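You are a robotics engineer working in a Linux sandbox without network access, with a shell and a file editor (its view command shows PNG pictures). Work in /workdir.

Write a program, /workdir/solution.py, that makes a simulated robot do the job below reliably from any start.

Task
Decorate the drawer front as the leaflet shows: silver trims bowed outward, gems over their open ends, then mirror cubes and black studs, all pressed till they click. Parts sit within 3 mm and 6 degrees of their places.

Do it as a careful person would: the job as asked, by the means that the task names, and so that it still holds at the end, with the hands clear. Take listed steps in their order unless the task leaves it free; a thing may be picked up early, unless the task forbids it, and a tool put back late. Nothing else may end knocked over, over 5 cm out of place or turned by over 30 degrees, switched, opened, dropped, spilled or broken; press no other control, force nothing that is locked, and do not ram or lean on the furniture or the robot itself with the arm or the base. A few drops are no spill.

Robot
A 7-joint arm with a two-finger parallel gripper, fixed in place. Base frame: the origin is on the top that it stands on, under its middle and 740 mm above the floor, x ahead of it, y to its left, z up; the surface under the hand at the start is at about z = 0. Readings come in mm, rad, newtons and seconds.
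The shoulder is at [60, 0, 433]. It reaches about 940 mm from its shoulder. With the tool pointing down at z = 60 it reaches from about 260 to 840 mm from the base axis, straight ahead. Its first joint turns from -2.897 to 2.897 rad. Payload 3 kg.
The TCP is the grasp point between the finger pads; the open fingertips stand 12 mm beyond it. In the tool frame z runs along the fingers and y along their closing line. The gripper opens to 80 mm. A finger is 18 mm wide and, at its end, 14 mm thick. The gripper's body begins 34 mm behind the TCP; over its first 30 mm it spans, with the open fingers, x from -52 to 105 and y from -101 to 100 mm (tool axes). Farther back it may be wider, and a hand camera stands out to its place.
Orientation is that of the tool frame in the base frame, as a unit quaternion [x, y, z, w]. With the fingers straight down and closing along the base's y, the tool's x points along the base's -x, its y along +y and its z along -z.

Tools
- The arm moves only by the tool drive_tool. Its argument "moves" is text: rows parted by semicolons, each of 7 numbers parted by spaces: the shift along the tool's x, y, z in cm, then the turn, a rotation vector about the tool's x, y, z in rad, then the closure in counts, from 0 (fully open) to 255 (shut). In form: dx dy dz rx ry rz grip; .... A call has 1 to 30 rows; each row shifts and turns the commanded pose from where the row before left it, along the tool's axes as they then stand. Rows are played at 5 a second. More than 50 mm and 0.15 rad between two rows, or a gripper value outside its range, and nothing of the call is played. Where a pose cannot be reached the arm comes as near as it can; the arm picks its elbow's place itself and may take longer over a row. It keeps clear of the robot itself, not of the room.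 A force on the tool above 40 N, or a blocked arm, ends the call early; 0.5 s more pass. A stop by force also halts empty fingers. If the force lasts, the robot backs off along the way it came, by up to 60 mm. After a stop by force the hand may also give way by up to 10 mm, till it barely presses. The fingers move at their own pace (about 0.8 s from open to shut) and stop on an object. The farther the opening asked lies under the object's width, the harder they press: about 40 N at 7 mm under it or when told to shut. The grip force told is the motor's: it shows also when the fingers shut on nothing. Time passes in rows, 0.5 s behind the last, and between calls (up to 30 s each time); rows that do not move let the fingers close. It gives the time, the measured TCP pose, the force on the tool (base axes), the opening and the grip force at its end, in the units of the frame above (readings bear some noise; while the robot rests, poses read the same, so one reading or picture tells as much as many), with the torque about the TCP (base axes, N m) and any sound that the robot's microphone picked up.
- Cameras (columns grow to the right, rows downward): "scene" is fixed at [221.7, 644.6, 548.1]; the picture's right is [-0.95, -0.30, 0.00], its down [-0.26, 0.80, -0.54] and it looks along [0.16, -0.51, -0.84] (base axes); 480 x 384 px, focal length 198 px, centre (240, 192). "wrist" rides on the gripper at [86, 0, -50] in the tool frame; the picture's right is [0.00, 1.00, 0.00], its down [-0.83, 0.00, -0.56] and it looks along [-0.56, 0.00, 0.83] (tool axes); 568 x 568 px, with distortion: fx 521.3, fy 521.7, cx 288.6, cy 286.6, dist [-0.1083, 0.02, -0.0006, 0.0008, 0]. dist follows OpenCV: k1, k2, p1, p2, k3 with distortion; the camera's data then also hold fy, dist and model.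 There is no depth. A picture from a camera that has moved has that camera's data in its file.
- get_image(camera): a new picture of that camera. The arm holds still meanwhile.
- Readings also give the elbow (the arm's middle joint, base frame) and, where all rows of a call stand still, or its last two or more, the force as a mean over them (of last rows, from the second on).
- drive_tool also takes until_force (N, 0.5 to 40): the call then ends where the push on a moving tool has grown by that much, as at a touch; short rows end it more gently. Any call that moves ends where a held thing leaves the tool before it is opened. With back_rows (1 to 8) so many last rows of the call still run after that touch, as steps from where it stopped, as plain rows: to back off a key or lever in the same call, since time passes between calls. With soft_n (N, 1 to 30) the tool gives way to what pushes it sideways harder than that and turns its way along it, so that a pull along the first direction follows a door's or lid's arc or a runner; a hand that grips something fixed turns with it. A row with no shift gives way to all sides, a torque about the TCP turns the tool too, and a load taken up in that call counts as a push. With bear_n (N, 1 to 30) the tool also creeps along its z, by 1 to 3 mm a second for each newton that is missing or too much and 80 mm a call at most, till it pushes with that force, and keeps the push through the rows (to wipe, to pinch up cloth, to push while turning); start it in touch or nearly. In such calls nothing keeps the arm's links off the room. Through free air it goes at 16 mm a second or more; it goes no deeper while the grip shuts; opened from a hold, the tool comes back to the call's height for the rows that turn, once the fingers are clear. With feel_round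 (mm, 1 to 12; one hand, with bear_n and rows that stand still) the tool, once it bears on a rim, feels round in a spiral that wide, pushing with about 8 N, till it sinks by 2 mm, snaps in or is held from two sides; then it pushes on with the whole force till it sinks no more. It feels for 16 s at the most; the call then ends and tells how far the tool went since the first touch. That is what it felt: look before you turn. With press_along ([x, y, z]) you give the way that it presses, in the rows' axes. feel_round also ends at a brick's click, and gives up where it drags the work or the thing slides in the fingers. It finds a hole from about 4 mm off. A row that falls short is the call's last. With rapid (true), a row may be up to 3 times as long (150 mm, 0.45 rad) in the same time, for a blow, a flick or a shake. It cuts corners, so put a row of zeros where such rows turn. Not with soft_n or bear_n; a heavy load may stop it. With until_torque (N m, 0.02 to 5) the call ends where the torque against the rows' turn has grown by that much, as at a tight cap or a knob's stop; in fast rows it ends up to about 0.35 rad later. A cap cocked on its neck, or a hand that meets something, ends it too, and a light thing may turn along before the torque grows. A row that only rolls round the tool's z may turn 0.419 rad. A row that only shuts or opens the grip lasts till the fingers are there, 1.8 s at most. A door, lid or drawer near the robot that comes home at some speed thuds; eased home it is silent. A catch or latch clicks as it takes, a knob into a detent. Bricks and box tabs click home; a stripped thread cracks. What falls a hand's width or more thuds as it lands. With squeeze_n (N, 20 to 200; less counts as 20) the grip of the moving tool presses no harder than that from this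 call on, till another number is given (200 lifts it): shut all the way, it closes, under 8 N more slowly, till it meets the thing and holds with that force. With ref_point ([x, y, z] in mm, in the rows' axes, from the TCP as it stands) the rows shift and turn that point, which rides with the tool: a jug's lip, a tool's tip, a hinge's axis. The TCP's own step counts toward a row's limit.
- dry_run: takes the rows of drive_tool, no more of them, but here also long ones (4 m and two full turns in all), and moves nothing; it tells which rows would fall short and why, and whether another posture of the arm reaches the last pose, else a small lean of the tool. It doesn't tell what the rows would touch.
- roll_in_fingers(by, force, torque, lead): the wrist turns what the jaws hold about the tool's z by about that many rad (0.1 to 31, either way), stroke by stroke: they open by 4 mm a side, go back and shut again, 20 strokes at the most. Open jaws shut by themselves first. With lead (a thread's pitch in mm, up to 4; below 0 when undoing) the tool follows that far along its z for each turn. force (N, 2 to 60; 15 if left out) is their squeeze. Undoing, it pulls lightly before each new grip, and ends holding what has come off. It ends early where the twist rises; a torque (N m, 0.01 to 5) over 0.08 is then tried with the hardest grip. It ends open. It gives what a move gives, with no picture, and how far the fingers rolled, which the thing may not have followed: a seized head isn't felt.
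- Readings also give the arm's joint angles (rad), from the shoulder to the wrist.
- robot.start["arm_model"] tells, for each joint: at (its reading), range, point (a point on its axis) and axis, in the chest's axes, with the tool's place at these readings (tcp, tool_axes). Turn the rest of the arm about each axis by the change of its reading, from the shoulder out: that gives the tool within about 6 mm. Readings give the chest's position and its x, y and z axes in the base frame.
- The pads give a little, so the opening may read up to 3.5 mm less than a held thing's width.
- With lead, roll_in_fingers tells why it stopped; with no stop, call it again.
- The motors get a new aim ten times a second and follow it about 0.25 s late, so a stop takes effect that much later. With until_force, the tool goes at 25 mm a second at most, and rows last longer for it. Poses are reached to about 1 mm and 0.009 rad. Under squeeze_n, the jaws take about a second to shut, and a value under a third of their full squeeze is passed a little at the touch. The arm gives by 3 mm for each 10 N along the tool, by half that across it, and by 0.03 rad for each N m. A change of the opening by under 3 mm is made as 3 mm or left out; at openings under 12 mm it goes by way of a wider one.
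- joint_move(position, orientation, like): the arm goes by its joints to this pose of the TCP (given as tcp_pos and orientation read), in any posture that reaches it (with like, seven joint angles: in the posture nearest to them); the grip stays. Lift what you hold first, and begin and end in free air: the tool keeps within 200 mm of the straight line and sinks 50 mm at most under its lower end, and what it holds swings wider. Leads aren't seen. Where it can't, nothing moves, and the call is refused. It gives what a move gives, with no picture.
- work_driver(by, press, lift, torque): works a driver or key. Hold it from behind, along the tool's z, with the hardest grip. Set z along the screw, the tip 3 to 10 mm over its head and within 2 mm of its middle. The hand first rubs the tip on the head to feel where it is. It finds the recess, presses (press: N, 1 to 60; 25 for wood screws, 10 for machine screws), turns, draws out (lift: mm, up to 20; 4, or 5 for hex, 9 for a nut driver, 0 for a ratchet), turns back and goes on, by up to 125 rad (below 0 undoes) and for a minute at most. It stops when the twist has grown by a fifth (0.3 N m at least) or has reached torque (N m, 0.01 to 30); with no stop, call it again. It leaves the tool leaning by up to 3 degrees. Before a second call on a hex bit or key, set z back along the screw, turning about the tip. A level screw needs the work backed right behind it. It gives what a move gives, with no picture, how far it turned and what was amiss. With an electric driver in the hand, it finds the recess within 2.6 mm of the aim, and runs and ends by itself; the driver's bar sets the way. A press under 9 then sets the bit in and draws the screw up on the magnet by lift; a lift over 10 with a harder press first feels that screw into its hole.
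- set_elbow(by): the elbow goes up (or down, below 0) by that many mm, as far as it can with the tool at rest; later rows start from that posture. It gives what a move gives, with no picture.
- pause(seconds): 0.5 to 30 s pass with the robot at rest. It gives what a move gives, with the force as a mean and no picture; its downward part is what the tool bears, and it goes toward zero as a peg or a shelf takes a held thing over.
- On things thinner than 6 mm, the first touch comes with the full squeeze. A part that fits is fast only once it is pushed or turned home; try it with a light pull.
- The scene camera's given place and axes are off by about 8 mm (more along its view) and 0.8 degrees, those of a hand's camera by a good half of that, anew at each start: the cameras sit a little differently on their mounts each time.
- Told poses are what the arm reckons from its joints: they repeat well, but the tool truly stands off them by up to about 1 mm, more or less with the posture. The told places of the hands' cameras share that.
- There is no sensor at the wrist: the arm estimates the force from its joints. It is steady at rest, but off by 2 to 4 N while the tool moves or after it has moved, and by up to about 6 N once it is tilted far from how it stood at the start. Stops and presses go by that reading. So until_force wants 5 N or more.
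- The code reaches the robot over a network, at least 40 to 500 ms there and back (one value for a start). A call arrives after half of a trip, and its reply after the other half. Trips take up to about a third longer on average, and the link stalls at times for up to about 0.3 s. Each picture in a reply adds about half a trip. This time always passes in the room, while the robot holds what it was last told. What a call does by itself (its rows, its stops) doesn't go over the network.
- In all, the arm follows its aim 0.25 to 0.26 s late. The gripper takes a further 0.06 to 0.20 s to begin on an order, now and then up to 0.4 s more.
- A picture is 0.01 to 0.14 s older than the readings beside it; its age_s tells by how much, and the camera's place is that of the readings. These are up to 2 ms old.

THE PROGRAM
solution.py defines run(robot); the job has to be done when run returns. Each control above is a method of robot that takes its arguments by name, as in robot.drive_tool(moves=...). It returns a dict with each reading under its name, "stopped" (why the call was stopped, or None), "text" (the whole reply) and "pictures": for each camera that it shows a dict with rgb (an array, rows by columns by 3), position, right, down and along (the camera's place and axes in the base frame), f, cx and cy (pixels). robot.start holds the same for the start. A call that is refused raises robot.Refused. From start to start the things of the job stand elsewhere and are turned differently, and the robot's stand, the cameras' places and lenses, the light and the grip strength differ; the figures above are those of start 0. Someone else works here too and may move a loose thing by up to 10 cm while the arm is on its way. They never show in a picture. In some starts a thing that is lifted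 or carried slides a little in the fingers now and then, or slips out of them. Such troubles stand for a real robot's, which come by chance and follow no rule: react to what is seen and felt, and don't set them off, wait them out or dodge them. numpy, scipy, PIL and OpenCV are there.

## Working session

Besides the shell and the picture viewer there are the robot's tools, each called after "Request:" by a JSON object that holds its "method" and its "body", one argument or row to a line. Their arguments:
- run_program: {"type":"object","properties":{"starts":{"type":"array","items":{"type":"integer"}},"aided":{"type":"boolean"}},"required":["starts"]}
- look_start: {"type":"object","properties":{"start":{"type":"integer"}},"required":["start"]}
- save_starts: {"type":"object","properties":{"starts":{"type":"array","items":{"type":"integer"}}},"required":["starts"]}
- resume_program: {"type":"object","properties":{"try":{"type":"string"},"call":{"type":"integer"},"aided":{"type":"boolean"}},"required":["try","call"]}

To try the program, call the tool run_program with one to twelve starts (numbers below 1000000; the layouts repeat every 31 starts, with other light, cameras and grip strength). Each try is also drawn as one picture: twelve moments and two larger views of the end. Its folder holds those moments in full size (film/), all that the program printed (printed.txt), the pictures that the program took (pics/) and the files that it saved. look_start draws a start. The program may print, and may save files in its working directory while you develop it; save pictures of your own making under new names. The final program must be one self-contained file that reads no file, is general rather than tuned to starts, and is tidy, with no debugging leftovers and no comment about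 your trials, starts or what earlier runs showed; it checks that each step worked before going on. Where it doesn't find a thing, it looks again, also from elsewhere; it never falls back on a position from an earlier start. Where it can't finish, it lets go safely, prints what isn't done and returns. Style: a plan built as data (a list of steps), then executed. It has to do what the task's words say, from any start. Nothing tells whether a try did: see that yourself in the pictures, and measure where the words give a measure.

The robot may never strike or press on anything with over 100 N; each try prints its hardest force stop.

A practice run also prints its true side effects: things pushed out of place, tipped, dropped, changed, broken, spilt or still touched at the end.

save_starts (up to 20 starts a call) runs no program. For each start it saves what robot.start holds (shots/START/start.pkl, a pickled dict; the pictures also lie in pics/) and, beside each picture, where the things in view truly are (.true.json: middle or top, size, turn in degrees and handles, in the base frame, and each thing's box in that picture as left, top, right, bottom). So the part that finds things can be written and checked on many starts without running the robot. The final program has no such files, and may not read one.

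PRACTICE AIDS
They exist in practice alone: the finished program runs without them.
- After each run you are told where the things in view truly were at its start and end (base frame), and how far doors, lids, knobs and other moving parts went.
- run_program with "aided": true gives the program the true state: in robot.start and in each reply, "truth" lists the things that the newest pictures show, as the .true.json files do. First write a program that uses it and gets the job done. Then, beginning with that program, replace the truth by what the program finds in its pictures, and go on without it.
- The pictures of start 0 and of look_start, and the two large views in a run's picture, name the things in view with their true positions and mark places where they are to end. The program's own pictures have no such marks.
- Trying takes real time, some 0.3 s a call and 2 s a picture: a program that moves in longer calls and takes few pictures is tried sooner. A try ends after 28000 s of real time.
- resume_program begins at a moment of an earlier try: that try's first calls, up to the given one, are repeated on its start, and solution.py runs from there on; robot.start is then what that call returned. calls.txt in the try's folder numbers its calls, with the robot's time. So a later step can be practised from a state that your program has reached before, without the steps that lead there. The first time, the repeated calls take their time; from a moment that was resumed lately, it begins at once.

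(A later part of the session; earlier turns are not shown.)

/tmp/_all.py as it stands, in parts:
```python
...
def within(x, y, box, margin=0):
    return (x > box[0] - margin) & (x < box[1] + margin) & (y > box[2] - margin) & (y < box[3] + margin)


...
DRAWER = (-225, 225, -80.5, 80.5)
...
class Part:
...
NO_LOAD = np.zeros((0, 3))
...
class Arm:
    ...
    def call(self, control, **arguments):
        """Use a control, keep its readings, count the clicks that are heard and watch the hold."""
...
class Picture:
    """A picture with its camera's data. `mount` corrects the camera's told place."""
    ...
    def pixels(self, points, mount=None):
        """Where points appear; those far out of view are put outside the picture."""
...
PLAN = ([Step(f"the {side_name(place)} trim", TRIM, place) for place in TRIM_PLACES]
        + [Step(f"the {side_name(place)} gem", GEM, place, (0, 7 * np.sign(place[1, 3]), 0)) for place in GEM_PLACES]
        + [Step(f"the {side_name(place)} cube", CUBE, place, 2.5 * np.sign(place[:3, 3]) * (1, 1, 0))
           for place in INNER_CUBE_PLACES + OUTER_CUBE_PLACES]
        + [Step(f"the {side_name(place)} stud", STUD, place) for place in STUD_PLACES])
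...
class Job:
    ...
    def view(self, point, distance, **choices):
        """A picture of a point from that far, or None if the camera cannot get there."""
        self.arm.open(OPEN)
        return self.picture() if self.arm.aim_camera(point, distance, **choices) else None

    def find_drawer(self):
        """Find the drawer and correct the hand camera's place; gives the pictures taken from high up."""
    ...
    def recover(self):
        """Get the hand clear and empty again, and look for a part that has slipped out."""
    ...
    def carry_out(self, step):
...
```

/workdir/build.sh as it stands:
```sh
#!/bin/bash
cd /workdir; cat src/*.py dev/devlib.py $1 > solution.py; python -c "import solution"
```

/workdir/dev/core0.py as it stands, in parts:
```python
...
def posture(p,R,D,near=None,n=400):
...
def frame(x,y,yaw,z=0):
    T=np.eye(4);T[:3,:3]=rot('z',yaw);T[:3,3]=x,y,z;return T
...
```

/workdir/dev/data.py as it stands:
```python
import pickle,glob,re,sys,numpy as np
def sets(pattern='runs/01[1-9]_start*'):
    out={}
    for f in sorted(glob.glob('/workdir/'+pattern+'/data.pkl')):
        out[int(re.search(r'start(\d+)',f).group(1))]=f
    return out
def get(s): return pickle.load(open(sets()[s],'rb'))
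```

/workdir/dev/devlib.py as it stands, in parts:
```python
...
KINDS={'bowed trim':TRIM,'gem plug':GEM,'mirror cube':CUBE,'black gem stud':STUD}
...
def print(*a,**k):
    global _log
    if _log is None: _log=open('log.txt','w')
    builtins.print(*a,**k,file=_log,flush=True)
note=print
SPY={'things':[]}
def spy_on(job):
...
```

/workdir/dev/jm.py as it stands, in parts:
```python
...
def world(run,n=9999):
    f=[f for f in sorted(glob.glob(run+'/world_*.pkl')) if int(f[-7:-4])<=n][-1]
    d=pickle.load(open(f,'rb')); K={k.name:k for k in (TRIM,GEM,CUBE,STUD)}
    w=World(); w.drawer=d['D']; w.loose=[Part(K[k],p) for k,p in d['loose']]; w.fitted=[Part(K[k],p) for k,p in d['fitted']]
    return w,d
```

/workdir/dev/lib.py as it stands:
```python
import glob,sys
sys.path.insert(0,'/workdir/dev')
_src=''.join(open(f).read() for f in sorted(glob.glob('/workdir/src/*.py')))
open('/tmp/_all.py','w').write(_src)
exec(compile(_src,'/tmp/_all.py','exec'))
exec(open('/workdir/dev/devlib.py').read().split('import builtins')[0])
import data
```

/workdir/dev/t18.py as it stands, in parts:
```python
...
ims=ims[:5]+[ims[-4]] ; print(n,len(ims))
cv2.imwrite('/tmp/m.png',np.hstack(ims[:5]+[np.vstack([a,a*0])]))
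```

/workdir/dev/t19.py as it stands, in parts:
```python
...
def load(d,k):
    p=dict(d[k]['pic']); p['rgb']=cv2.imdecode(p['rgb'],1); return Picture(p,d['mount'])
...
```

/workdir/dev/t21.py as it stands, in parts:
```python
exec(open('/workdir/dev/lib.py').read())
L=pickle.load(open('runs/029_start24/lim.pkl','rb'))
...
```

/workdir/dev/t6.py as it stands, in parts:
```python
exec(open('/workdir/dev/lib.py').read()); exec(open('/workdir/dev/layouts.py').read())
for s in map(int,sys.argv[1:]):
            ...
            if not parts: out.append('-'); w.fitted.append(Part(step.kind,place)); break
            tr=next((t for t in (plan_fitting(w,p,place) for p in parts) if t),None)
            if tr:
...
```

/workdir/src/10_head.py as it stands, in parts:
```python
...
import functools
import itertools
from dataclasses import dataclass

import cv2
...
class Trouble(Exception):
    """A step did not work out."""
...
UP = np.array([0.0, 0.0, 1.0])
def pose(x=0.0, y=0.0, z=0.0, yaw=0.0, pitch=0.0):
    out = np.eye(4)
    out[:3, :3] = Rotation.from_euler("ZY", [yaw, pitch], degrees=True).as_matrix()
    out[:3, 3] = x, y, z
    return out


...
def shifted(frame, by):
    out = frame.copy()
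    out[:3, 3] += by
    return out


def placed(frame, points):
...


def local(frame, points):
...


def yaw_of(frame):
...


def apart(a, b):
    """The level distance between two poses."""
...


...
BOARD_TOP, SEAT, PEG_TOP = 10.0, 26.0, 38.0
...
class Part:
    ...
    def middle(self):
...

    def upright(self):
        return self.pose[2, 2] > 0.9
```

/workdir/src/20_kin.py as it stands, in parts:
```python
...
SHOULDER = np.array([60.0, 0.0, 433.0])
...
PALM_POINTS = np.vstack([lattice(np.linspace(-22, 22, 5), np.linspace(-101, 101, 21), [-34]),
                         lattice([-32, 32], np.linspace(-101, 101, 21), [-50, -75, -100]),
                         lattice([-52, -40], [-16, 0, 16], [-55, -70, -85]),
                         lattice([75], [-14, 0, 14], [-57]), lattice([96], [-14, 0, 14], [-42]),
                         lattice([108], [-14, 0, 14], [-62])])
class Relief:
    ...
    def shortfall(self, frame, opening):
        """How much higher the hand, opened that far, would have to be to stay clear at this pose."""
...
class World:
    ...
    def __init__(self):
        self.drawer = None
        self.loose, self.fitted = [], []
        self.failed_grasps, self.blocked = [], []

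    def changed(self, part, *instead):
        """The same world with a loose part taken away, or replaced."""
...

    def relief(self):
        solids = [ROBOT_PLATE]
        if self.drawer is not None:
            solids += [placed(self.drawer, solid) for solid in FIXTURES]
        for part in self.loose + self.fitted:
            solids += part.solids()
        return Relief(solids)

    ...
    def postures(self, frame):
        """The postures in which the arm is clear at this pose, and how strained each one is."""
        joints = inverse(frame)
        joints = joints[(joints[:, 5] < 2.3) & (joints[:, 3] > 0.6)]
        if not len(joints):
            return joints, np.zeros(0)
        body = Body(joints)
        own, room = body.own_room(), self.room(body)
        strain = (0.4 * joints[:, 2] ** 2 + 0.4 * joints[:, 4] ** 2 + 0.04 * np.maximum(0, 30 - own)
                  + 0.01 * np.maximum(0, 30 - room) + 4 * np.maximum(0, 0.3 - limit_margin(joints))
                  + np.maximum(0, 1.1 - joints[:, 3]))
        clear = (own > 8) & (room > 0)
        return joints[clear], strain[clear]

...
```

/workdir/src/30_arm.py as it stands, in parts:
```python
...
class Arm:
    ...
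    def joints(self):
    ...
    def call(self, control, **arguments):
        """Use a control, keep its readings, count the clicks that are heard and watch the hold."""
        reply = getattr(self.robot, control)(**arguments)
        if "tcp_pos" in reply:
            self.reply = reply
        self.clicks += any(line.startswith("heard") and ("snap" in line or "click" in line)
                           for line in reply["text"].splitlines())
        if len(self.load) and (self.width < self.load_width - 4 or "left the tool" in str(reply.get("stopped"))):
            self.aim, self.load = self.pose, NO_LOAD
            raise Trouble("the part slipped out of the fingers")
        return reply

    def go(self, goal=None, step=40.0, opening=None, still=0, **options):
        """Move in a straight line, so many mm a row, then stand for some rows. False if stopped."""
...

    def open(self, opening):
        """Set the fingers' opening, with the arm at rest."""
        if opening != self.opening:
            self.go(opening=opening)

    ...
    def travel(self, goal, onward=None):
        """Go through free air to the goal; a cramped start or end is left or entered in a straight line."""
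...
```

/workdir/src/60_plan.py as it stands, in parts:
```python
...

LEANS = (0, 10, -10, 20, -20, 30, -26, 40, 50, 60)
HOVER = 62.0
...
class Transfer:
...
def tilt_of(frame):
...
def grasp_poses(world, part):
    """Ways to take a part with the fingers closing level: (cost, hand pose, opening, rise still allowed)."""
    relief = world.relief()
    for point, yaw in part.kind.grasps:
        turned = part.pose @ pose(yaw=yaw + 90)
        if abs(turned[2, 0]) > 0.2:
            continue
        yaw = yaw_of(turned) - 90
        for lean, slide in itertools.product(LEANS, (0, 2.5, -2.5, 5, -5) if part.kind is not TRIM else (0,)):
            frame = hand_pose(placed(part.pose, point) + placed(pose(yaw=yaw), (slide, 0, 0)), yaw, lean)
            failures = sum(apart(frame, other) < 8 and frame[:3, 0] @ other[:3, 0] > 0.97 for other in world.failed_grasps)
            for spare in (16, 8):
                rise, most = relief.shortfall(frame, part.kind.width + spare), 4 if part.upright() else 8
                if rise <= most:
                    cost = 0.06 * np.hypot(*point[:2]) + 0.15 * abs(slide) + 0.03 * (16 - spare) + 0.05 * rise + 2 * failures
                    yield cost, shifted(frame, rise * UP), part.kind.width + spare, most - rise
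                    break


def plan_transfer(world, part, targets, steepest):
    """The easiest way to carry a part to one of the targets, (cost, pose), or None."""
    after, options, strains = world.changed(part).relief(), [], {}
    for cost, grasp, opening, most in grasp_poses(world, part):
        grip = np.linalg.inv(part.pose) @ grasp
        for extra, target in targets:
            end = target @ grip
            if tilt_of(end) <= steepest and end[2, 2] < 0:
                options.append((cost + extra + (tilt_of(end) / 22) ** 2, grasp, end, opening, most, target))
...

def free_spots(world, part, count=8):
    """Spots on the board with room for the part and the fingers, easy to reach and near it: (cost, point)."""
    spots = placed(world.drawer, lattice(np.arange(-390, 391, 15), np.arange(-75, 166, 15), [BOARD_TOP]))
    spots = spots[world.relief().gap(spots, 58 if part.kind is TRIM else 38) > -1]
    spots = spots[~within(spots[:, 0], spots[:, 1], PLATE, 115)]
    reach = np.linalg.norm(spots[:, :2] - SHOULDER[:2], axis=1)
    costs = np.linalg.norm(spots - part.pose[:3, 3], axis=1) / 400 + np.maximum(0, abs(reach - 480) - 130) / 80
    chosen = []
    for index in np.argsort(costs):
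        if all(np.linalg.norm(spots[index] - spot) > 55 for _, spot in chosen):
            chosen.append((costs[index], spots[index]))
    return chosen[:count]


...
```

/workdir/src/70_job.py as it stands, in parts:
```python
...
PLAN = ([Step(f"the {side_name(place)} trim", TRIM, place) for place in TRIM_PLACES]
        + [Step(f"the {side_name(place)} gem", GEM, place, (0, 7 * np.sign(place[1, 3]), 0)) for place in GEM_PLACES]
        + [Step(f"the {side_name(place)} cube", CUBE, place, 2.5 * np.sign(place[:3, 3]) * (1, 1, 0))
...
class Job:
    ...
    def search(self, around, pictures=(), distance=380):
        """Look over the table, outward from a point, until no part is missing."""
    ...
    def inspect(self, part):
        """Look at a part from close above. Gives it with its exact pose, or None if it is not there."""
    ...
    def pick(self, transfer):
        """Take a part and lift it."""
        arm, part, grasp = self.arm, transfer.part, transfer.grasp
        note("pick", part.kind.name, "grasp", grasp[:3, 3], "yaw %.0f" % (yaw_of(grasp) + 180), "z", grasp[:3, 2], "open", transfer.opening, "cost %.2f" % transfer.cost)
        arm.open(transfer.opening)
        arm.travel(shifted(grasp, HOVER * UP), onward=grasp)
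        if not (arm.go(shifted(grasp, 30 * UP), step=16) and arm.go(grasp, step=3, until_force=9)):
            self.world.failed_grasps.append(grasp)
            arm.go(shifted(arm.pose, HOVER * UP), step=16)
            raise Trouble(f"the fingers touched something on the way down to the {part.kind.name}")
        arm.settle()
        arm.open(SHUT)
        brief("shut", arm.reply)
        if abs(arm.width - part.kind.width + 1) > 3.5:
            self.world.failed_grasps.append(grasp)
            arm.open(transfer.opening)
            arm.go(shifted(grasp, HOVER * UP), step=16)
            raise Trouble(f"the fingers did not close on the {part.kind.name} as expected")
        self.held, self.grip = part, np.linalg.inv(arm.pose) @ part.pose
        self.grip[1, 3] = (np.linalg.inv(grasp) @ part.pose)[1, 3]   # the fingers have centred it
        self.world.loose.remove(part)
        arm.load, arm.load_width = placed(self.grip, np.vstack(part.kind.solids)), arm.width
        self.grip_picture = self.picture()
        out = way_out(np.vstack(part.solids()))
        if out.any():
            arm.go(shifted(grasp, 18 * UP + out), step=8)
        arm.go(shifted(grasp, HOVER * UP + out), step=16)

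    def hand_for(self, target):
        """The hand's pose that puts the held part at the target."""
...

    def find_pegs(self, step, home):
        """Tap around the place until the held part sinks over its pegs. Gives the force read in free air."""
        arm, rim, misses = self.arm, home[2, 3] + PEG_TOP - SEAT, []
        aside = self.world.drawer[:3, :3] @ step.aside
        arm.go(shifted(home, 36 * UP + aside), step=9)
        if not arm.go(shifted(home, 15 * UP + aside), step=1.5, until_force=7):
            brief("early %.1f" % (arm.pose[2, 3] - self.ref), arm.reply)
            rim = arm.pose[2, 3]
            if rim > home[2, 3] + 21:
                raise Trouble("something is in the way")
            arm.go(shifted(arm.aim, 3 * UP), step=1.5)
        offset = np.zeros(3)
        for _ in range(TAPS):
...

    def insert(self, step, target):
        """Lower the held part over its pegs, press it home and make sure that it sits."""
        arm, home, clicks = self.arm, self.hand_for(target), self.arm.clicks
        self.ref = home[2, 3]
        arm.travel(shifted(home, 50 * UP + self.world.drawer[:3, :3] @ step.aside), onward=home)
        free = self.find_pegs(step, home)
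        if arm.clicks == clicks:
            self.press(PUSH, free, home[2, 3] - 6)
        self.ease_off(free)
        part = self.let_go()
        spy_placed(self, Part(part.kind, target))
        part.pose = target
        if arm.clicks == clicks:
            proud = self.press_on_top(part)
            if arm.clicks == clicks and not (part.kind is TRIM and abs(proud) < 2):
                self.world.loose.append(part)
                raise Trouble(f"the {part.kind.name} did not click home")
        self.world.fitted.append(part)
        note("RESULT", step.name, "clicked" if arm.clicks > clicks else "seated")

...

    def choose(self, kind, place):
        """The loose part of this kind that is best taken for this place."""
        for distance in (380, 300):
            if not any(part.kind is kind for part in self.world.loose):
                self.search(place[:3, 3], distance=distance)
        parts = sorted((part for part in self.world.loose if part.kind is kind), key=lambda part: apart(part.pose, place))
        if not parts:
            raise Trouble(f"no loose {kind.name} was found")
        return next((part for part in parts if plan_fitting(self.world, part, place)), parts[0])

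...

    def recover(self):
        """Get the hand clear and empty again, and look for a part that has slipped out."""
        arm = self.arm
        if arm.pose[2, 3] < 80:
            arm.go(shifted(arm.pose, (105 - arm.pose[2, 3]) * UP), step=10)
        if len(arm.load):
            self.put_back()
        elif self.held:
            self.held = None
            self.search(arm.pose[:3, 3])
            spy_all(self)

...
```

```bash
cd /workdir && cat > dev/ed.py <<'E'
def sub(p,old,new,count=1):
    s=open(p).read(); assert old in s,(p,old[:60]); open(p,'w').write(s.replace(old,new,count))
def between(p,a,b,new):
    s=open(p).read(); i=s.index(a); j=s.index(b,i) if b else len(s); open(p,'w').write(s[:i]+new+s[j:])
H,K,A,V,S,P,J,D=['/workdir/'+x for x in 'src/10_head.py src/20_kin.py src/30_arm.py src/40_vision.py src/50_parts.py src/60_plan.py src/70_job.py dev/devlib.py'.split()]
E
python - <<'E'
exec(open('/workdir/dev/ed.py').read())
sub(H,'import itertools\n','import itertools\nimport re\n')
sub(A,'''        self.clicks += any(line.startswith("heard") and ("snap" in line or "click" in line)
                           for line in reply["text"].splitlines())
''','''        heard = " ".join(line for line in reply["text"].splitlines() if line.startswith("heard"))
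        self.clicks += ("snap" in heard or "click" in heard) - ("pop" in heard)   # a pop is a catch letting go
''')
sub(A,'''    def open(self, opening):
''','''    def reaches(self, goal):
        """Whether a straight move gets to this point from the arm's present posture."""
        shift = local(self.aim, goal[:3, 3]) / 10
        reply = self.robot.dry_run(moves=" ".join(f"{value:.4f}" for value in shift) + " 0 0 0 255")
        return all(float(miss) < 1.5 for miss in re.findall(r"short by ([\\d.]+) mm", reply["text"]))

    def open(self, opening):
''')
sub(K,"        self.failed_grasps, self.blocked = [], []\n",'''        self.failures, self.blocked = [], []   # hand poses that did not work out, postures in which the arm was stopped
''')
sub(K,'''    def relief(self):
''','''    def mistrust(self, frame):
        """The extra cost of a hand pose that is like those that failed."""
        return 3 * sum(apart(frame, other) < 12 and frame[:3, 0] @ other[:3, 0] > 0.99 for other in self.failures)

    def relief(self):
''')
sub(K,'''        if not len(joints):
            return joints, np.zeros(0)
''','''        palm = placed(frame, PALM_POINTS)
        off_base = np.linalg.norm(palm - np.clip(palm, (60, 0, 100), SHOULDER), axis=1).min() - 96
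        if not len(joints) or off_base < 0:
            return joints[:0], np.zeros(0)
''')
sub(K,"                  + np.maximum(0, 1.1 - joints[:, 3]))","                  + np.maximum(0, 1.1 - joints[:, 3]) + 0.2 * max(0, 12 - off_base))")
sub(P,'LEANS = (0, 10, -10, 20, -20, 30, -26, 40, 50, 60)','LEANS = (0, 10, -10, 20, -20, 30, -26, 37, 43, 50, 60)')
sub(P,'''            failures = sum(apart(frame, other) < 8 and frame[:3, 0] @ other[:3, 0] > 0.97 for other in world.failed_grasps)
''','')
sub(P," + 0.05 * rise + 2 * failures\n"," + 0.05 * rise\n")
sub(P,"yield cost, shifted(frame, rise * UP)","yield cost + world.mistrust(frame), shifted(frame, rise * UP)")
between(P,'def plan_transfer','def free_spots','''def plan_transfer(world, part, targets, steepest, aside=(0, 0, 0)):
    """The easiest way to carry a part to one of the targets, (cost, pose), coming down so far aside of it; or None."""
    after, options, strains = world.changed(part).relief(), [], {}
    for cost, grasp, opening, most in grasp_poses(world, part):
        grip = np.linalg.inv(part.pose) @ grasp
        for extra, target in targets:
            end = target @ grip
            if tilt_of(end) <= steepest and end[2, 2] < 0:
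                options.append((cost + extra + (tilt_of(end) / 22) ** 2, grasp, end, opening, most, target))

    def strain(frame, aside=(0, 0, 0)):
        key = (*np.round(frame[:3, 3] / 2.5), *np.round(frame[:3, :3], 2).flat)
        if key not in strains:
            strains[key] = world.strain(frame, shifted(frame, 25 * UP + aside), shifted(frame, HOVER * UP + aside))
        return strains[key]

    best = None
    for cost, grasp, end, opening, most, target in sorted(options, key=lambda option: option[0]):
        if best and cost >= best.cost:
            break
        if not np.isfinite(strain(grasp)):
            continue
        rise = after.shortfall(shifted(end, -1.5 * UP), part.kind.width + 7)
        if rise > (most + 1 if part.upright() else 0):
            continue
        cost += 0.05 * rise + strain(grasp) + strain(end, aside) + world.mistrust(end)
        cost += 0.002 * abs((yaw_of(end) - yaw_of(grasp) + 180) % 360 - 180)
        if cost < (best.cost if best else np.inf):
            best = Transfer(part, shifted(grasp, rise * UP), opening, target, cost)
    return best


def plan_fitting(world, part, place, aside):
    """A way to bring a part straight to its place, or None."""
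    if not part.upright():
        return None
    return plan_transfer(world, part, [(0, place @ pose(yaw=turn)) for turn in part.kind.turns], 44, aside)


''')
s=open(J).read().replace('self.world.failed_grasps','self.world.failures'); open(J,'w').write(s)
sub(J,"(0, 7 * np.sign(place[1, 3]), 0)","(0, 5 * np.sign(place[1, 3]), 0)")
between(J,'    def find_pegs(self','        arm.go(shifted(home, 36','''    def find_pegs(self, home, aside):
        """Tap around the place until the held part sinks over its pegs. Gives the force read in free air."""
        arm, rim, misses = self.arm, home[2, 3] + PEG_TOP - SEAT, []
''')
between(J,'    def insert(self','        if arm.clicks == clicks:','''    def insert(self, target, aside):
        """Lower the held part over its pegs, press it home and make sure that it sits."""
        arm, home, clicks = self.arm, self.hand_for(target), self.arm.clicks
        self.ref = home[2, 3]
        self.world.failures.append(home)   # until the hand has shown that it gets there
        arm.travel(shifted(home, 50 * UP + aside), onward=home)
        if not (arm.reaches(home) and arm.reaches(shifted(home, 25 * UP + aside))):
            raise Trouble("the arm cannot get down to the place with this grasp")
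        self.world.failures.pop()
        free = self.find_pegs(home, aside)
''')
sub(J,'note("RESULT", step.name, ','note("RESULT", ')
between(J,'    def choose(self','    def recover','''    def choose(self, kind, place, aside):
        """The loose part of this kind that is best taken for this place."""
        for distance in (380, 300):
            if not any(part.kind is kind for part in self.world.loose):
                self.search(place[:3, 3], distance=distance)
        parts = sorted((part for part in self.world.loose if part.kind is kind), key=lambda part: apart(part.pose, place))
        if not parts:
            raise Trouble(f"no loose {kind.name} was found")
        return next((part for part in parts if plan_fitting(self.world, part, place, aside)), parts[0])

    def attempt(self, step):
        """One go at a step: fit a part, or bring one to where it can be taken better. Whether it is done."""
        place, aside = self.world.drawer @ step.place, self.world.drawer[:3, :3] @ step.aside
        known = self.choose(step.kind, place, aside)
        part = self.inspect(known)
        if part is None:
            self.search(known.middle())
            return False
        transfer = plan_fitting(self.world, part, place, aside)
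        if transfer:
            self.pick(transfer)
            self.insert(transfer.target, aside)
            return True
        self.free(part)
        return False

''')
sub('/workdir/dev/t6.py','plan_fitting(w,p,place)','plan_fitting(w,p,place,w.drawer[:3,:3]@step.aside)')
E
./build.sh; (python dev/t6.py 0 1 2 3 4 5 6 7 8 9 10 11 12 13 14 > /tmp/a.txt & python dev/t6.py 15 16 17 18 19 20 21 22 23 24 25 26 27 28 30 > /tmp/b.txt; wait; cat /tmp/a.txt /tmp/b.txt | sed -E 's/ [tgcs][01]\.[0-9]\/[0-9]+//g')
```

```text
0 16s t4.0/26 g2.2/0 g3.3/10 s2.7/20
1 12s t2.4/20 g2.0/10 g2.7/26 s2.5/10
2 11s t3.1/30 g4.1/10 s2.6/10 s4.3/30
3 17s t2.9/26 g3.7/30 s2.2/20
4 19s t3.3/26 g3.3/10 [move 2.8 50>26] s2.4/20
5 16s [push [209.  43.  27.] [46.  0.  0.]] t2.3/10 g2.8/20 [move 9.7 10>53] s2.6/10
6 16s t3.0/26 g2.7/20 s2.2/10
7 16s t3.5/26 g3.2/10 s2.5/20
8 16s t3.3/26 g3.5/10 s2.8/26
9 15s t3.0/26 g2.6/20 [move 3.1 50>26] s2.6/10
10 11s t3.0/26 g3.6/10 g4.6/30 s2.6/10
11 17s t3.0/26 g2.5/20 s2.1/10
12 11s t3.5/26 g4.2/0 [move 2.9 50>26] s2.7/26
13 11s t3.1/30 g2.6/20 s2.6/10 -
14 19s t3.5/26 g3.5/10 s2.3/20
15 15s t3.3/26 g2.0/0 g3.2/10 [move 2.9 50>26] - s2.8/26
16 10s t3.3/26 g2.0/0 g3.8/10 [move 2.8 50>26] - -
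17 14s t2.0/20 g4.8/37 s2.1/20
18 16s t3.3/26 g3.5/10 [move 2.9 50>26] -
19 12s t3.0/26 g2.1/10 g2.9/20 g3.5/30 s2.6/10
20 10s t3.3/20 g2.9/10 -
21 11s t3.0/26 g3.0/20 [move 3.9 50>26] s2.7/10
22 10s t3.0/26 t2.1/0 g2.5/20 -
23 7s t3.0/26 g3.6/20 - - -
24 13s t3.1/30 g6.5/10 - - c2.4/0 c2.1/10 - - -
25 16s t3.0/26 g3.2/20 - s2.2/10 -
26 7s t2.5/26 g2.0/10 g4.5/30 [move 1.9 43>20] -
27 14s t3.5/26 g3.0/10 [move 2.9 50>26] s2.7/26
28 15s t5.1/10 g4.0/30 g3.5/30
30 8s t3.5/26 g4.0/30 -
```

```bash
cd /workdir && cat > dev/e5.py <<'E'

def pack(p): 
    q=copy.copy(p); d=dict(q.__dict__); d['rgb']=cv2.imencode('.png',p.rgb.astype(np.uint8))[1]; return d
def run(robot):
    job=Job(robot); spy_on(job); arm=job.arm; w=job.world
    seed=int(abs(robot.start['pictures']['wrist']['f']*1000))%10000; rng=np.random.default_rng(seed)
    taken=[]; pic=job.picture
    def picture():
        p=pic(); taken.append(p); return p
    job.picture=picture
    job.search(np.zeros(3),job.find_drawer())
    out=dict(D=w.drawer,mount=job.mount,white=job.white,ref=[pack(p) for p in taken[:10]],drops=[])
    for n,step in enumerate(PLAN):
        place,aside=w.drawer@step.place,w.drawer[:3,:3]@step.aside
        try:
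            job.recover()
            if (n==0) or n==6: job.carry_out(step); continue
            c=[p for p in w.loose if p.kind is step.kind and not getattr(p,'dropped',0) and not within(*local(w.drawer,p.middle())[:2],DRAWER,15) and plan_fitting(w,p,place,aside)]
            if not c: continue
            part=job.inspect(min(c,key=lambda p:apart(p.pose,place)))
            tr=part and plan_fitting(w,part,place,aside)
            if not tr: continue
            job.pick(tr); home=job.hand_for(tr.target); mode=rng.choice(['hover','low','move','move'])
            arm.travel(shifted(home,50*UP+aside),onward=home)
            if mode=='low': arm.go(shifted(home,rng.uniform(15,35)*UP+aside),step=9)
            before=[t for t in SPY['now']]
            if mode=='move':
                d=(tr.grasp-home)[:3,3]*(1,1,0); d/=np.linalg.norm(d)
                a=shifted(home,d*150+55*UP); arm.travel(a)
                row=' '.join('%.4f'%v for v in -d@a[:3,:3]*3.5)+' 0 0 0 '
                k=int(rng.integers(1,4)); arm.load=NO_LOAD
                arm.call('drive_tool',moves=';'.join(row+('255' if i<k else '60') for i in range(4))); arm.aim=arm.pose; arm.opening=61
                at=placed(a,(0,0,0))-d*35*k
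            else:
                arm.load=NO_LOAD; arm.open(step.kind.width+14); at=arm.pose[:3,3]
            job.held=None
            arm.go(shifted(arm.aim,60*UP),step=12)
            far=job.view(np.r_[at[:2],26],330); 
            ts=[t for t in SPY['now'] if KINDS.get(t['name']) is step.kind and not any(np.linalg.norm((p.middle()-t['centre'])[:2])<9 for p in w.loose+w.fitted)]
            if not ts: print('OUT',step.kind.name,mode,'lost'); continue
            t=min(ts,key=lambda t:np.linalg.norm((at-t['centre'])[:2]))
            near=job.view(np.array(t['centre'],float),190); truth=SPY['now']
            side=job.view(np.array(t['centre'],float),190,leans=(0,10,70),yaws=yaw_of(arm.pose)+180+np.arange(60,301,30))
            print('OUT',step.kind.name,mode,'at',local(w.drawer,t['centre']).round(),'tilt',t['tilt'],'off %.0f'%np.linalg.norm((at-t['centre'])[:2]),'clicks',arm.clicks)
            out['drops'].append(dict(kind=step.kind.name,mode=mode,t=t,at=at,truth=truth,fitted=[(p.kind.name,p.pose) for p in w.fitted],pics=[p and pack(p) for p in (far,near,side)]))
            p=Part(step.kind,pose(*t['centre'][:2],t['foot_top_z'][1]-step.kind.height,t['yaw'])); p.dropped=1; w.fitted.append(p)
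        except Trouble as e: print('trouble',e)
    pickle.dump(out,open('drops.pkl','wb'))
E
./build.sh dev/e5.py
```

```text
(no output)
```

Request:
{"method": "run_program", "body": {
  "starts": [6,10,11,17],
  "aided": true
}}

```text
start 6: the program ran to its end; ended at 439 s after 251 calls; force stops 0; side effects: none; picture: runs/030_start6/film.png
truly, at the start (base frame, mm): bowed trim middle [216.0, 624.0, 22.0], turned -113.0 degrees; bowed trim middle [236.0, 45.0, 22.0], turned -86.0 degrees; gem plug middle [397.0, 638.0, 25.0], turned -23.0 degrees; gem plug middle [278.0, 746.0, 25.0], turned -97.0 degrees; gem plug middle [415.0, 40.0, 25.0], turned -78.0 degrees; gem plug middle [361.0, -30.0, 25.0], turned -43.0 degrees; mirror cube middle [410.0, 535.0, 22.0], turned -98.0 degrees; mirror cube middle [391.0, 414.0, 22.0], turned -51.0 degrees; mirror cube middle [392.0, 230.0, 22.0], turned -11.0 degrees; mirror cube middle [405.0, 127.0, 22.0], turned 126.0 degrees; black gem stud middle [211.0, 793.0, 9.0], turned -54.0 degrees; black gem stud middle [247.0, -52.0, 19.0], turned 51.0 degrees; drawer front middle [260.0, 345.0, 24.0], turned -90.0 degrees; green project board middle [305.0, 345.0, 13.0], turned -90.0 degrees
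truly, at the end (base frame, mm): bowed trim middle [260.0, 518.0, 38.0], turned 90.0 degrees; bowed trim middle [259.0, 172.0, 38.0], turned -90.0 degrees; gem plug middle [385.0, 554.0, 23.0], turned 54.0 degrees; gem plug middle [148.0, 542.0, 25.0], turned 104.0 degrees; mirror cube middle [201.0, 342.0, 38.0], turned -85.0 degrees; mirror cube middle [260.0, 332.0, 38.0], turned -90.0 degrees; black gem stud middle [256.0, 454.0, 35.0], turned -26.0 degrees; drawer front middle [260.0, 345.0, 24.0], turned -90.0 degrees; green project board middle [305.0, 345.0, 13.0], turned -90.0 degrees; leaflet middle [577.0, 345.0, 133.0], turned -90.0 degrees

start 10: the program ran to its end; ended at 553 s after 300 calls; force stops 0; side effects: none; picture: runs/030_start10/film.png
truly, at the start (base frame, mm): bowed trim middle [234.0, 645.0, 22.0], turned -94.0 degrees; bowed trim middle [236.0, 45.0, 22.0], turned -86.0 degrees; gem plug middle [364.0, 663.0, 25.0], turned 32.0 degrees; gem plug middle [408.0, 770.0, 25.0], turned 112.0 degrees; gem plug middle [399.0, 93.0, 25.0], turned -152.0 degrees; gem plug middle [432.0, -15.0, 25.0], turned -61.0 degrees; mirror cube middle [410.0, 535.0, 22.0], turned -98.0 degrees; mirror cube middle [404.0, 388.0, 22.0], turned -26.0 degrees; mirror cube middle [410.0, 230.0, 22.0], turned -88.0 degrees; mirror cube middle [410.0, 155.0, 22.0], turned -83.0 degrees; black gem stud middle [253.0, 715.0, 19.0], turned 116.0 degrees; black gem stud middle [225.0, -40.0, 19.0], turned -90.0 degrees; leaflet middle [577.0, 345.0, 133.0], turned -90.0 degrees; green project board middle [305.0, 345.0, 13.0], turned -90.0 degrees; drawer front middle [260.0, 345.0, 24.0], turned -90.0 degrees
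truly, at the end (base frame, mm): bowed trim middle [259.0, 517.0, 38.0], turned 90.0 degrees; gem plug middle [368.0, 557.0, 23.0], turned 23.0 degrees; gem plug middle [43.0, 468.0, 13.0], turned -52.0 degrees; mirror cube middle [411.0, 535.0, 22.0], turned -101.0 degrees; mirror cube middle [260.0, 332.0, 38.0], turned 0.0 degrees; mirror cube middle [304.0, 317.0, 38.0], turned 0.0 degrees; mirror cube middle [217.0, 345.0, 38.0], turned -89.0 degrees; black gem stud middle [259.0, 425.0, 36.0], turned 115.0 degrees; drawer front middle [260.0, 345.0, 24.0], turned -90.0 degrees; green project board middle [305.0, 345.0, 13.0], turned -90.0 degrees; leaflet middle [577.0, 345.0, 133.0], turned -90.0 degrees

start 11: the program ran to its end; ended at 460 s after 261 calls; force stops 0; side effects: none; picture: runs/030_start11/film.png
truly, at the start (base frame, mm): bowed trim middle [234.0, 645.0, 22.0], turned -94.0 degrees; bowed trim middle [236.0, 45.0, 22.0], turned -86.0 degrees; gem plug middle [398.0, 630.0, 25.0], turned -160.0 degrees; gem plug middle [299.0, 738.0, 25.0], turned -79.0 degrees; gem plug middle [421.0, 96.0, 25.0], turned -121.0 degrees; gem plug middle [370.0, -62.0, 25.0], turned 119.0 degrees; mirror cube middle [398.0, 570.0, 22.0], turned -159.0 degrees; mirror cube middle [393.0, 388.0, 22.0], turned -159.0 degrees; mirror cube middle [389.0, 260.0, 22.0], turned 44.0 degrees; mirror cube middle [400.0, 170.0, 22.0], turned 36.0 degrees; black gem stud middle [236.0, 716.0, 19.0], turned -31.0 degrees; drawer front middle [260.0, 345.0, 24.0], turned -90.0 degrees
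truly, at the end (base frame, mm): bowed trim middle [262.0, 518.0, 38.0], turned 88.0 degrees; bowed trim middle [258.0, 173.0, 38.0], turned -90.0 degrees; gem plug middle [382.0, 540.0, 29.0], turned -132.0 degrees; gem plug middle [199.0, 507.0, 43.0], turned 63.0 degrees; gem plug middle [363.0, 148.0, 23.0], turned 68.0 degrees; gem plug middle [239.0, 132.0, 41.0], turned 150.0 degrees; mirror cube middle [398.0, 570.0, 22.0], turned -159.0 degrees; mirror cube middle [260.0, 333.0, 38.0], turned -180.0 degrees; mirror cube middle [400.0, 170.0, 22.0], turned 37.0 degrees; black gem stud middle [258.0, 443.0, 35.0], turned -32.0 degrees; drawer front middle [260.0, 346.0, 24.0], turned -90.0 degrees; green project board middle [305.0, 345.0, 13.0], turned -90.0 degrees; leaflet middle [577.0, 345.0, 133.0], turned -90.0 degrees

start 17: the program ran to its end; ended at 513 s after 294 calls; force stops 0; side effects: none; picture: runs/030_start17/film.png
truly, at the start (base frame, mm): bowed trim middle [678.0, 343.0, 22.0], turned 63.0 degrees; bowed trim middle [269.0, -64.0, 22.0], turned -131.0 degrees; gem plug middle [777.0, 234.0, 25.0], turned -179.0 degrees; gem plug middle [846.0, 320.0, 25.0], turned 143.0 degrees; gem plug middle [394.0, -137.0, 25.0], turned -152.0 degrees; gem plug middle [332.0, -247.0, 25.0], turned 167.0 degrees; mirror cube middle [739.0, 159.0, 22.0], turned -143.0 degrees; mirror cube middle [705.0, 97.0, 22.0], turned 81.0 degrees; mirror cube middle [523.0, -57.0, 22.0], turned -133.0 degrees; mirror cube middle [470.0, -110.0, 22.0], turned -128.0 degrees; black gem stud middle [779.0, 409.0, 19.0], turned 85.0 degrees; black gem stud middle [226.0, -139.0, 19.0], turned -93.0 degrees; drawer front middle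 [499.0, 131.0, 24.0], turned -135.0 degrees; green project board middle [530.0, 99.0, 13.0], turned -135.0 degrees
truly, at the end (base frame, mm): bowed trim middle [621.0, 253.0, 38.0], turned 44.0 degrees; bowed trim middle [377.0, 9.0, 38.0], turned -135.0 degrees; gem plug middle [714.0, 185.0, 28.0], turned 119.0 degrees; gem plug middle [473.0, 406.0, 13.0], turned -174.0 degrees; gem plug middle [491.0, -46.0, 25.0], turned -80.0 degrees; gem plug middle [284.0, -21.0, 25.0], turned 141.0 degrees; mirror cube middle [528.0, 159.0, 38.0], turned 91.0 degrees; mirror cube middle [576.0, 125.0, 38.0], turned 135.0 degrees; mirror cube middle [490.0, 122.0, 38.0], turned 135.0 degrees; mirror cube middle [517.0, 113.0, 40.0], turned -135.0 degrees; black gem stud middle [635.0, 266.0, 59.0], turned 84.0 degrees; drawer front middle [499.0, 131.0, 24.0], turned -135.0 degrees; green project board middle [530.0, 99.0, 13.0], turned -135.0 degrees; leaflet middle [722.0, -93.0, 133.0], turned -135.0 degrees
```

```bash
cd /workdir && grep -h "^OUT\|^trouble" runs/030_*/log.txt | sort | cut -c1-100; cat > dev/drops.py <<'E'
def unpack(d):
    p=Picture.__new__(Picture); p.__dict__.update(d); p.rgb=cv2.imdecode(d['rgb'],1).astype(np.float32); return p
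def drops(pattern='runs/03[0-9]_*/drops.pkl'):
    for f in sorted(glob.glob('/workdir/'+pattern)):
        o=pickle.load(open(f,'rb')); o['name']=f.split('/')[-2]; yield o
E
cat > dev/t22.py <<'E'
exec(open('/workdir/dev/lib.py').read()); exec(open('/workdir/dev/drops.py').read())
ims=[]
for o in drops():
    for i,d in enumerate(o['drops']):
        if d['pics'][1] is None: continue
        p=unpack(d['pics'][1]); u,v=p.pixels(np.array(d['t']['centre'],float)).astype(int)
        im=np.pad(p.rgb,((100,100),(100,100),(0,0)))[v:v+200,u:u+200,::-1].astype(np.uint8).copy()
        cv2.putText(im,'%s/%d %d'%(o['name'][9:],i,d['t']['tilt']),(2,14),0,0.5,(0,0,255),1); ims.append(im)
while len(ims)%9: ims.append(ims[0]*0)
cv2.imwrite('/tmp/m.png',np.vstack([np.hstack(ims[i:i+9]) for i in range(0,len(ims),9)]))
E
python dev/t22.py
```

```text
OUT cube low at [  4. -59.  38.] tilt 90 off 31 clicks 1
OUT cube low at [ -0. -43.  38.] tilt 90 off 14 clicks 1
OUT cube low at [-0. 26. 40.] tilt 0 off 1 clicks 1
OUT cube move at [-41.   1.  38.] tilt 90 off 8 clicks 1
OUT cube move at [-50.  59.  38.] tilt 0 off 10 clicks 1
OUT cube move at [19. 33. 38.] tilt 0 off 35 clicks 1
OUT cube move at [28. 44. 38.] tilt 0 off 20 clicks 1
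OUT cube move at [29. 60. 38.] tilt 0 off 8 clicks 1
OUT gem low at [-123. -217.   13.] tilt 83 off 156 clicks 0
OUT gem low at [-161.  -62.   43.] tilt 0 off 2 clicks 0
OUT gem low at [-176. -212.   13.] tilt 83 off 149 clicks 0
OUT gem low at [-196. -112.   25.] tilt 180 off 59 clicks 0
OUT gem low at [131. 120.  25.] tilt 180 off 56 clicks 0
OUT gem low at [180. 139.  23.] tilt 83 off 66 clicks 0
OUT gem low at [181. 115.  25.] tilt 180 off 44 clicks 0
OUT gem low at [198. 102.  23.] tilt 83 off 45 clicks 0
OUT gem move at [ 192. -207.   13.] tilt 83 off 201 clicks 0
OUT gem move at [-191.  114.   28.] tilt 85 off 41 clicks 0
OUT gem move at [-194.  122.   29.] tilt 73 off 38 clicks 0
OUT gem move at [-208.  125.   23.] tilt 83 off 30 clicks 0
OUT gem move at [-212.  108.   23.] tilt 83 off 34 clicks 0
OUT gem move at [208.  -6.  41.] tilt 0 off 10 clicks 0
OUT gem move at [214. -22.  41.] tilt 0 off 17 clicks 0
OUT gem move at [259. -44.  25.] tilt 180 off 57 clicks 0
OUT stud hover at [ 44. -32.  35.] tilt 89 off 48 clicks 1
OUT stud hover at [-80.  -1.  36.] tilt 0 off 1 clicks 1
OUT stud low at [80.  1. 36.] tilt 0 off 1 clicks 1
OUT stud move at [-108.   -4.   35.] tilt 0 off 17 clicks 1
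OUT stud move at [-192.    1.   59.] tilt 0 off 0 clicks 1
OUT stud move at [-97.  -2.  35.] tilt 0 off 28 clicks 1
OUT stud move at [117.  -4.  35.] tilt 0 off 9 clicks 1
OUT trim hover at [-172.    1.   38.] tilt 0 off 8 clicks 0
OUT trim hover at [-172.    2.   38.] tilt 0 off 8 clicks 0
OUT trim hover at [-173.    0.   38.] tilt 0 off 7 clicks 0
OUT trim hover at [-173.   -1.   38.] tilt 0 off 6 clicks 0
```

View /tmp/m.png

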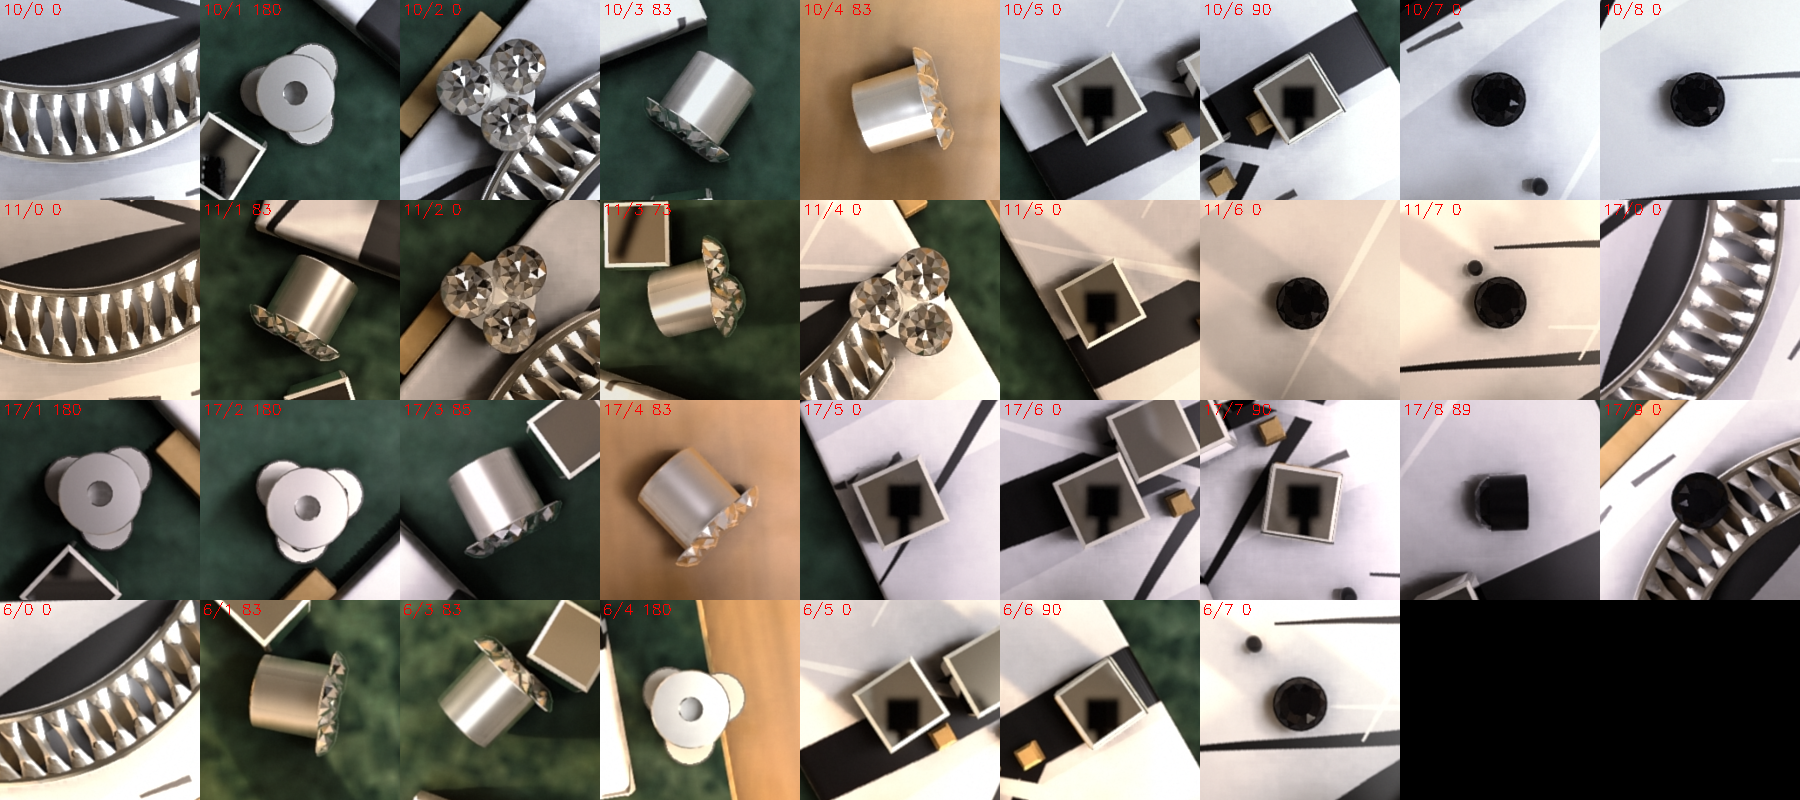

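```bash
cd /workdir && cat > dev/t23.py <<'E'
exec(open('/workdir/dev/lib.py').read()); exec(open('/workdir/dev/drops.py').read())
rows=[[],[]]
for o in drops():
    for i,d in enumerate(o['drops']):
        if d['kind']!='cube' or (d['t']['tilt']<45 and len(rows[0])>=2 and o['name'][9:]!='17'): continue
        for k in (1,2):
            p=unpack(d['pics'][k]); u,v=p.pixels(np.array(d['t']['centre'],float)).astype(int)
            im=np.pad(p.rgb,((100,100),(100,100),(0,0)))[v+30:v+170,u+30:u+170,::-1].astype(np.uint8).copy()
            im=cv2.resize(im,None,fx=2,fy=2,interpolation=cv2.INTER_CUBIC)
            cv2.putText(im,'%s/%d %d'%(o['name'][9:],i,d['t']['tilt']),(2,14),0,0.5,(0,0,255),1); rows[k-1].append(im)
        if d['t']['tilt']>45: print(d['t'])
cv2.imwrite('/tmp/m.png',np.vstack([np.hstack(r) for r in rows]))
E
python dev/t23.py
```

```text
{'name': 'mirror cube', 'centre': [217.0, 345.0, 38.0], 'size': [24.0, 24.0, 24.0], 'yaw': -89.0, 'tilt': 90, 'foot_top_z': [26.0, 51.0]}
{'name': 'mirror cube', 'centre': [528.0, 159.0, 38.0], 'size': [24.0, 24.0, 24.0], 'yaw': 142.0, 'tilt': 90, 'foot_top_z': [26.0, 51.0]}
{'name': 'mirror cube', 'centre': [201.0, 342.0, 38.0], 'size': [24.0, 24.0, 24.0], 'yaw': -85.0, 'tilt': 90, 'foot_top_z': [26.0, 51.0]}
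```

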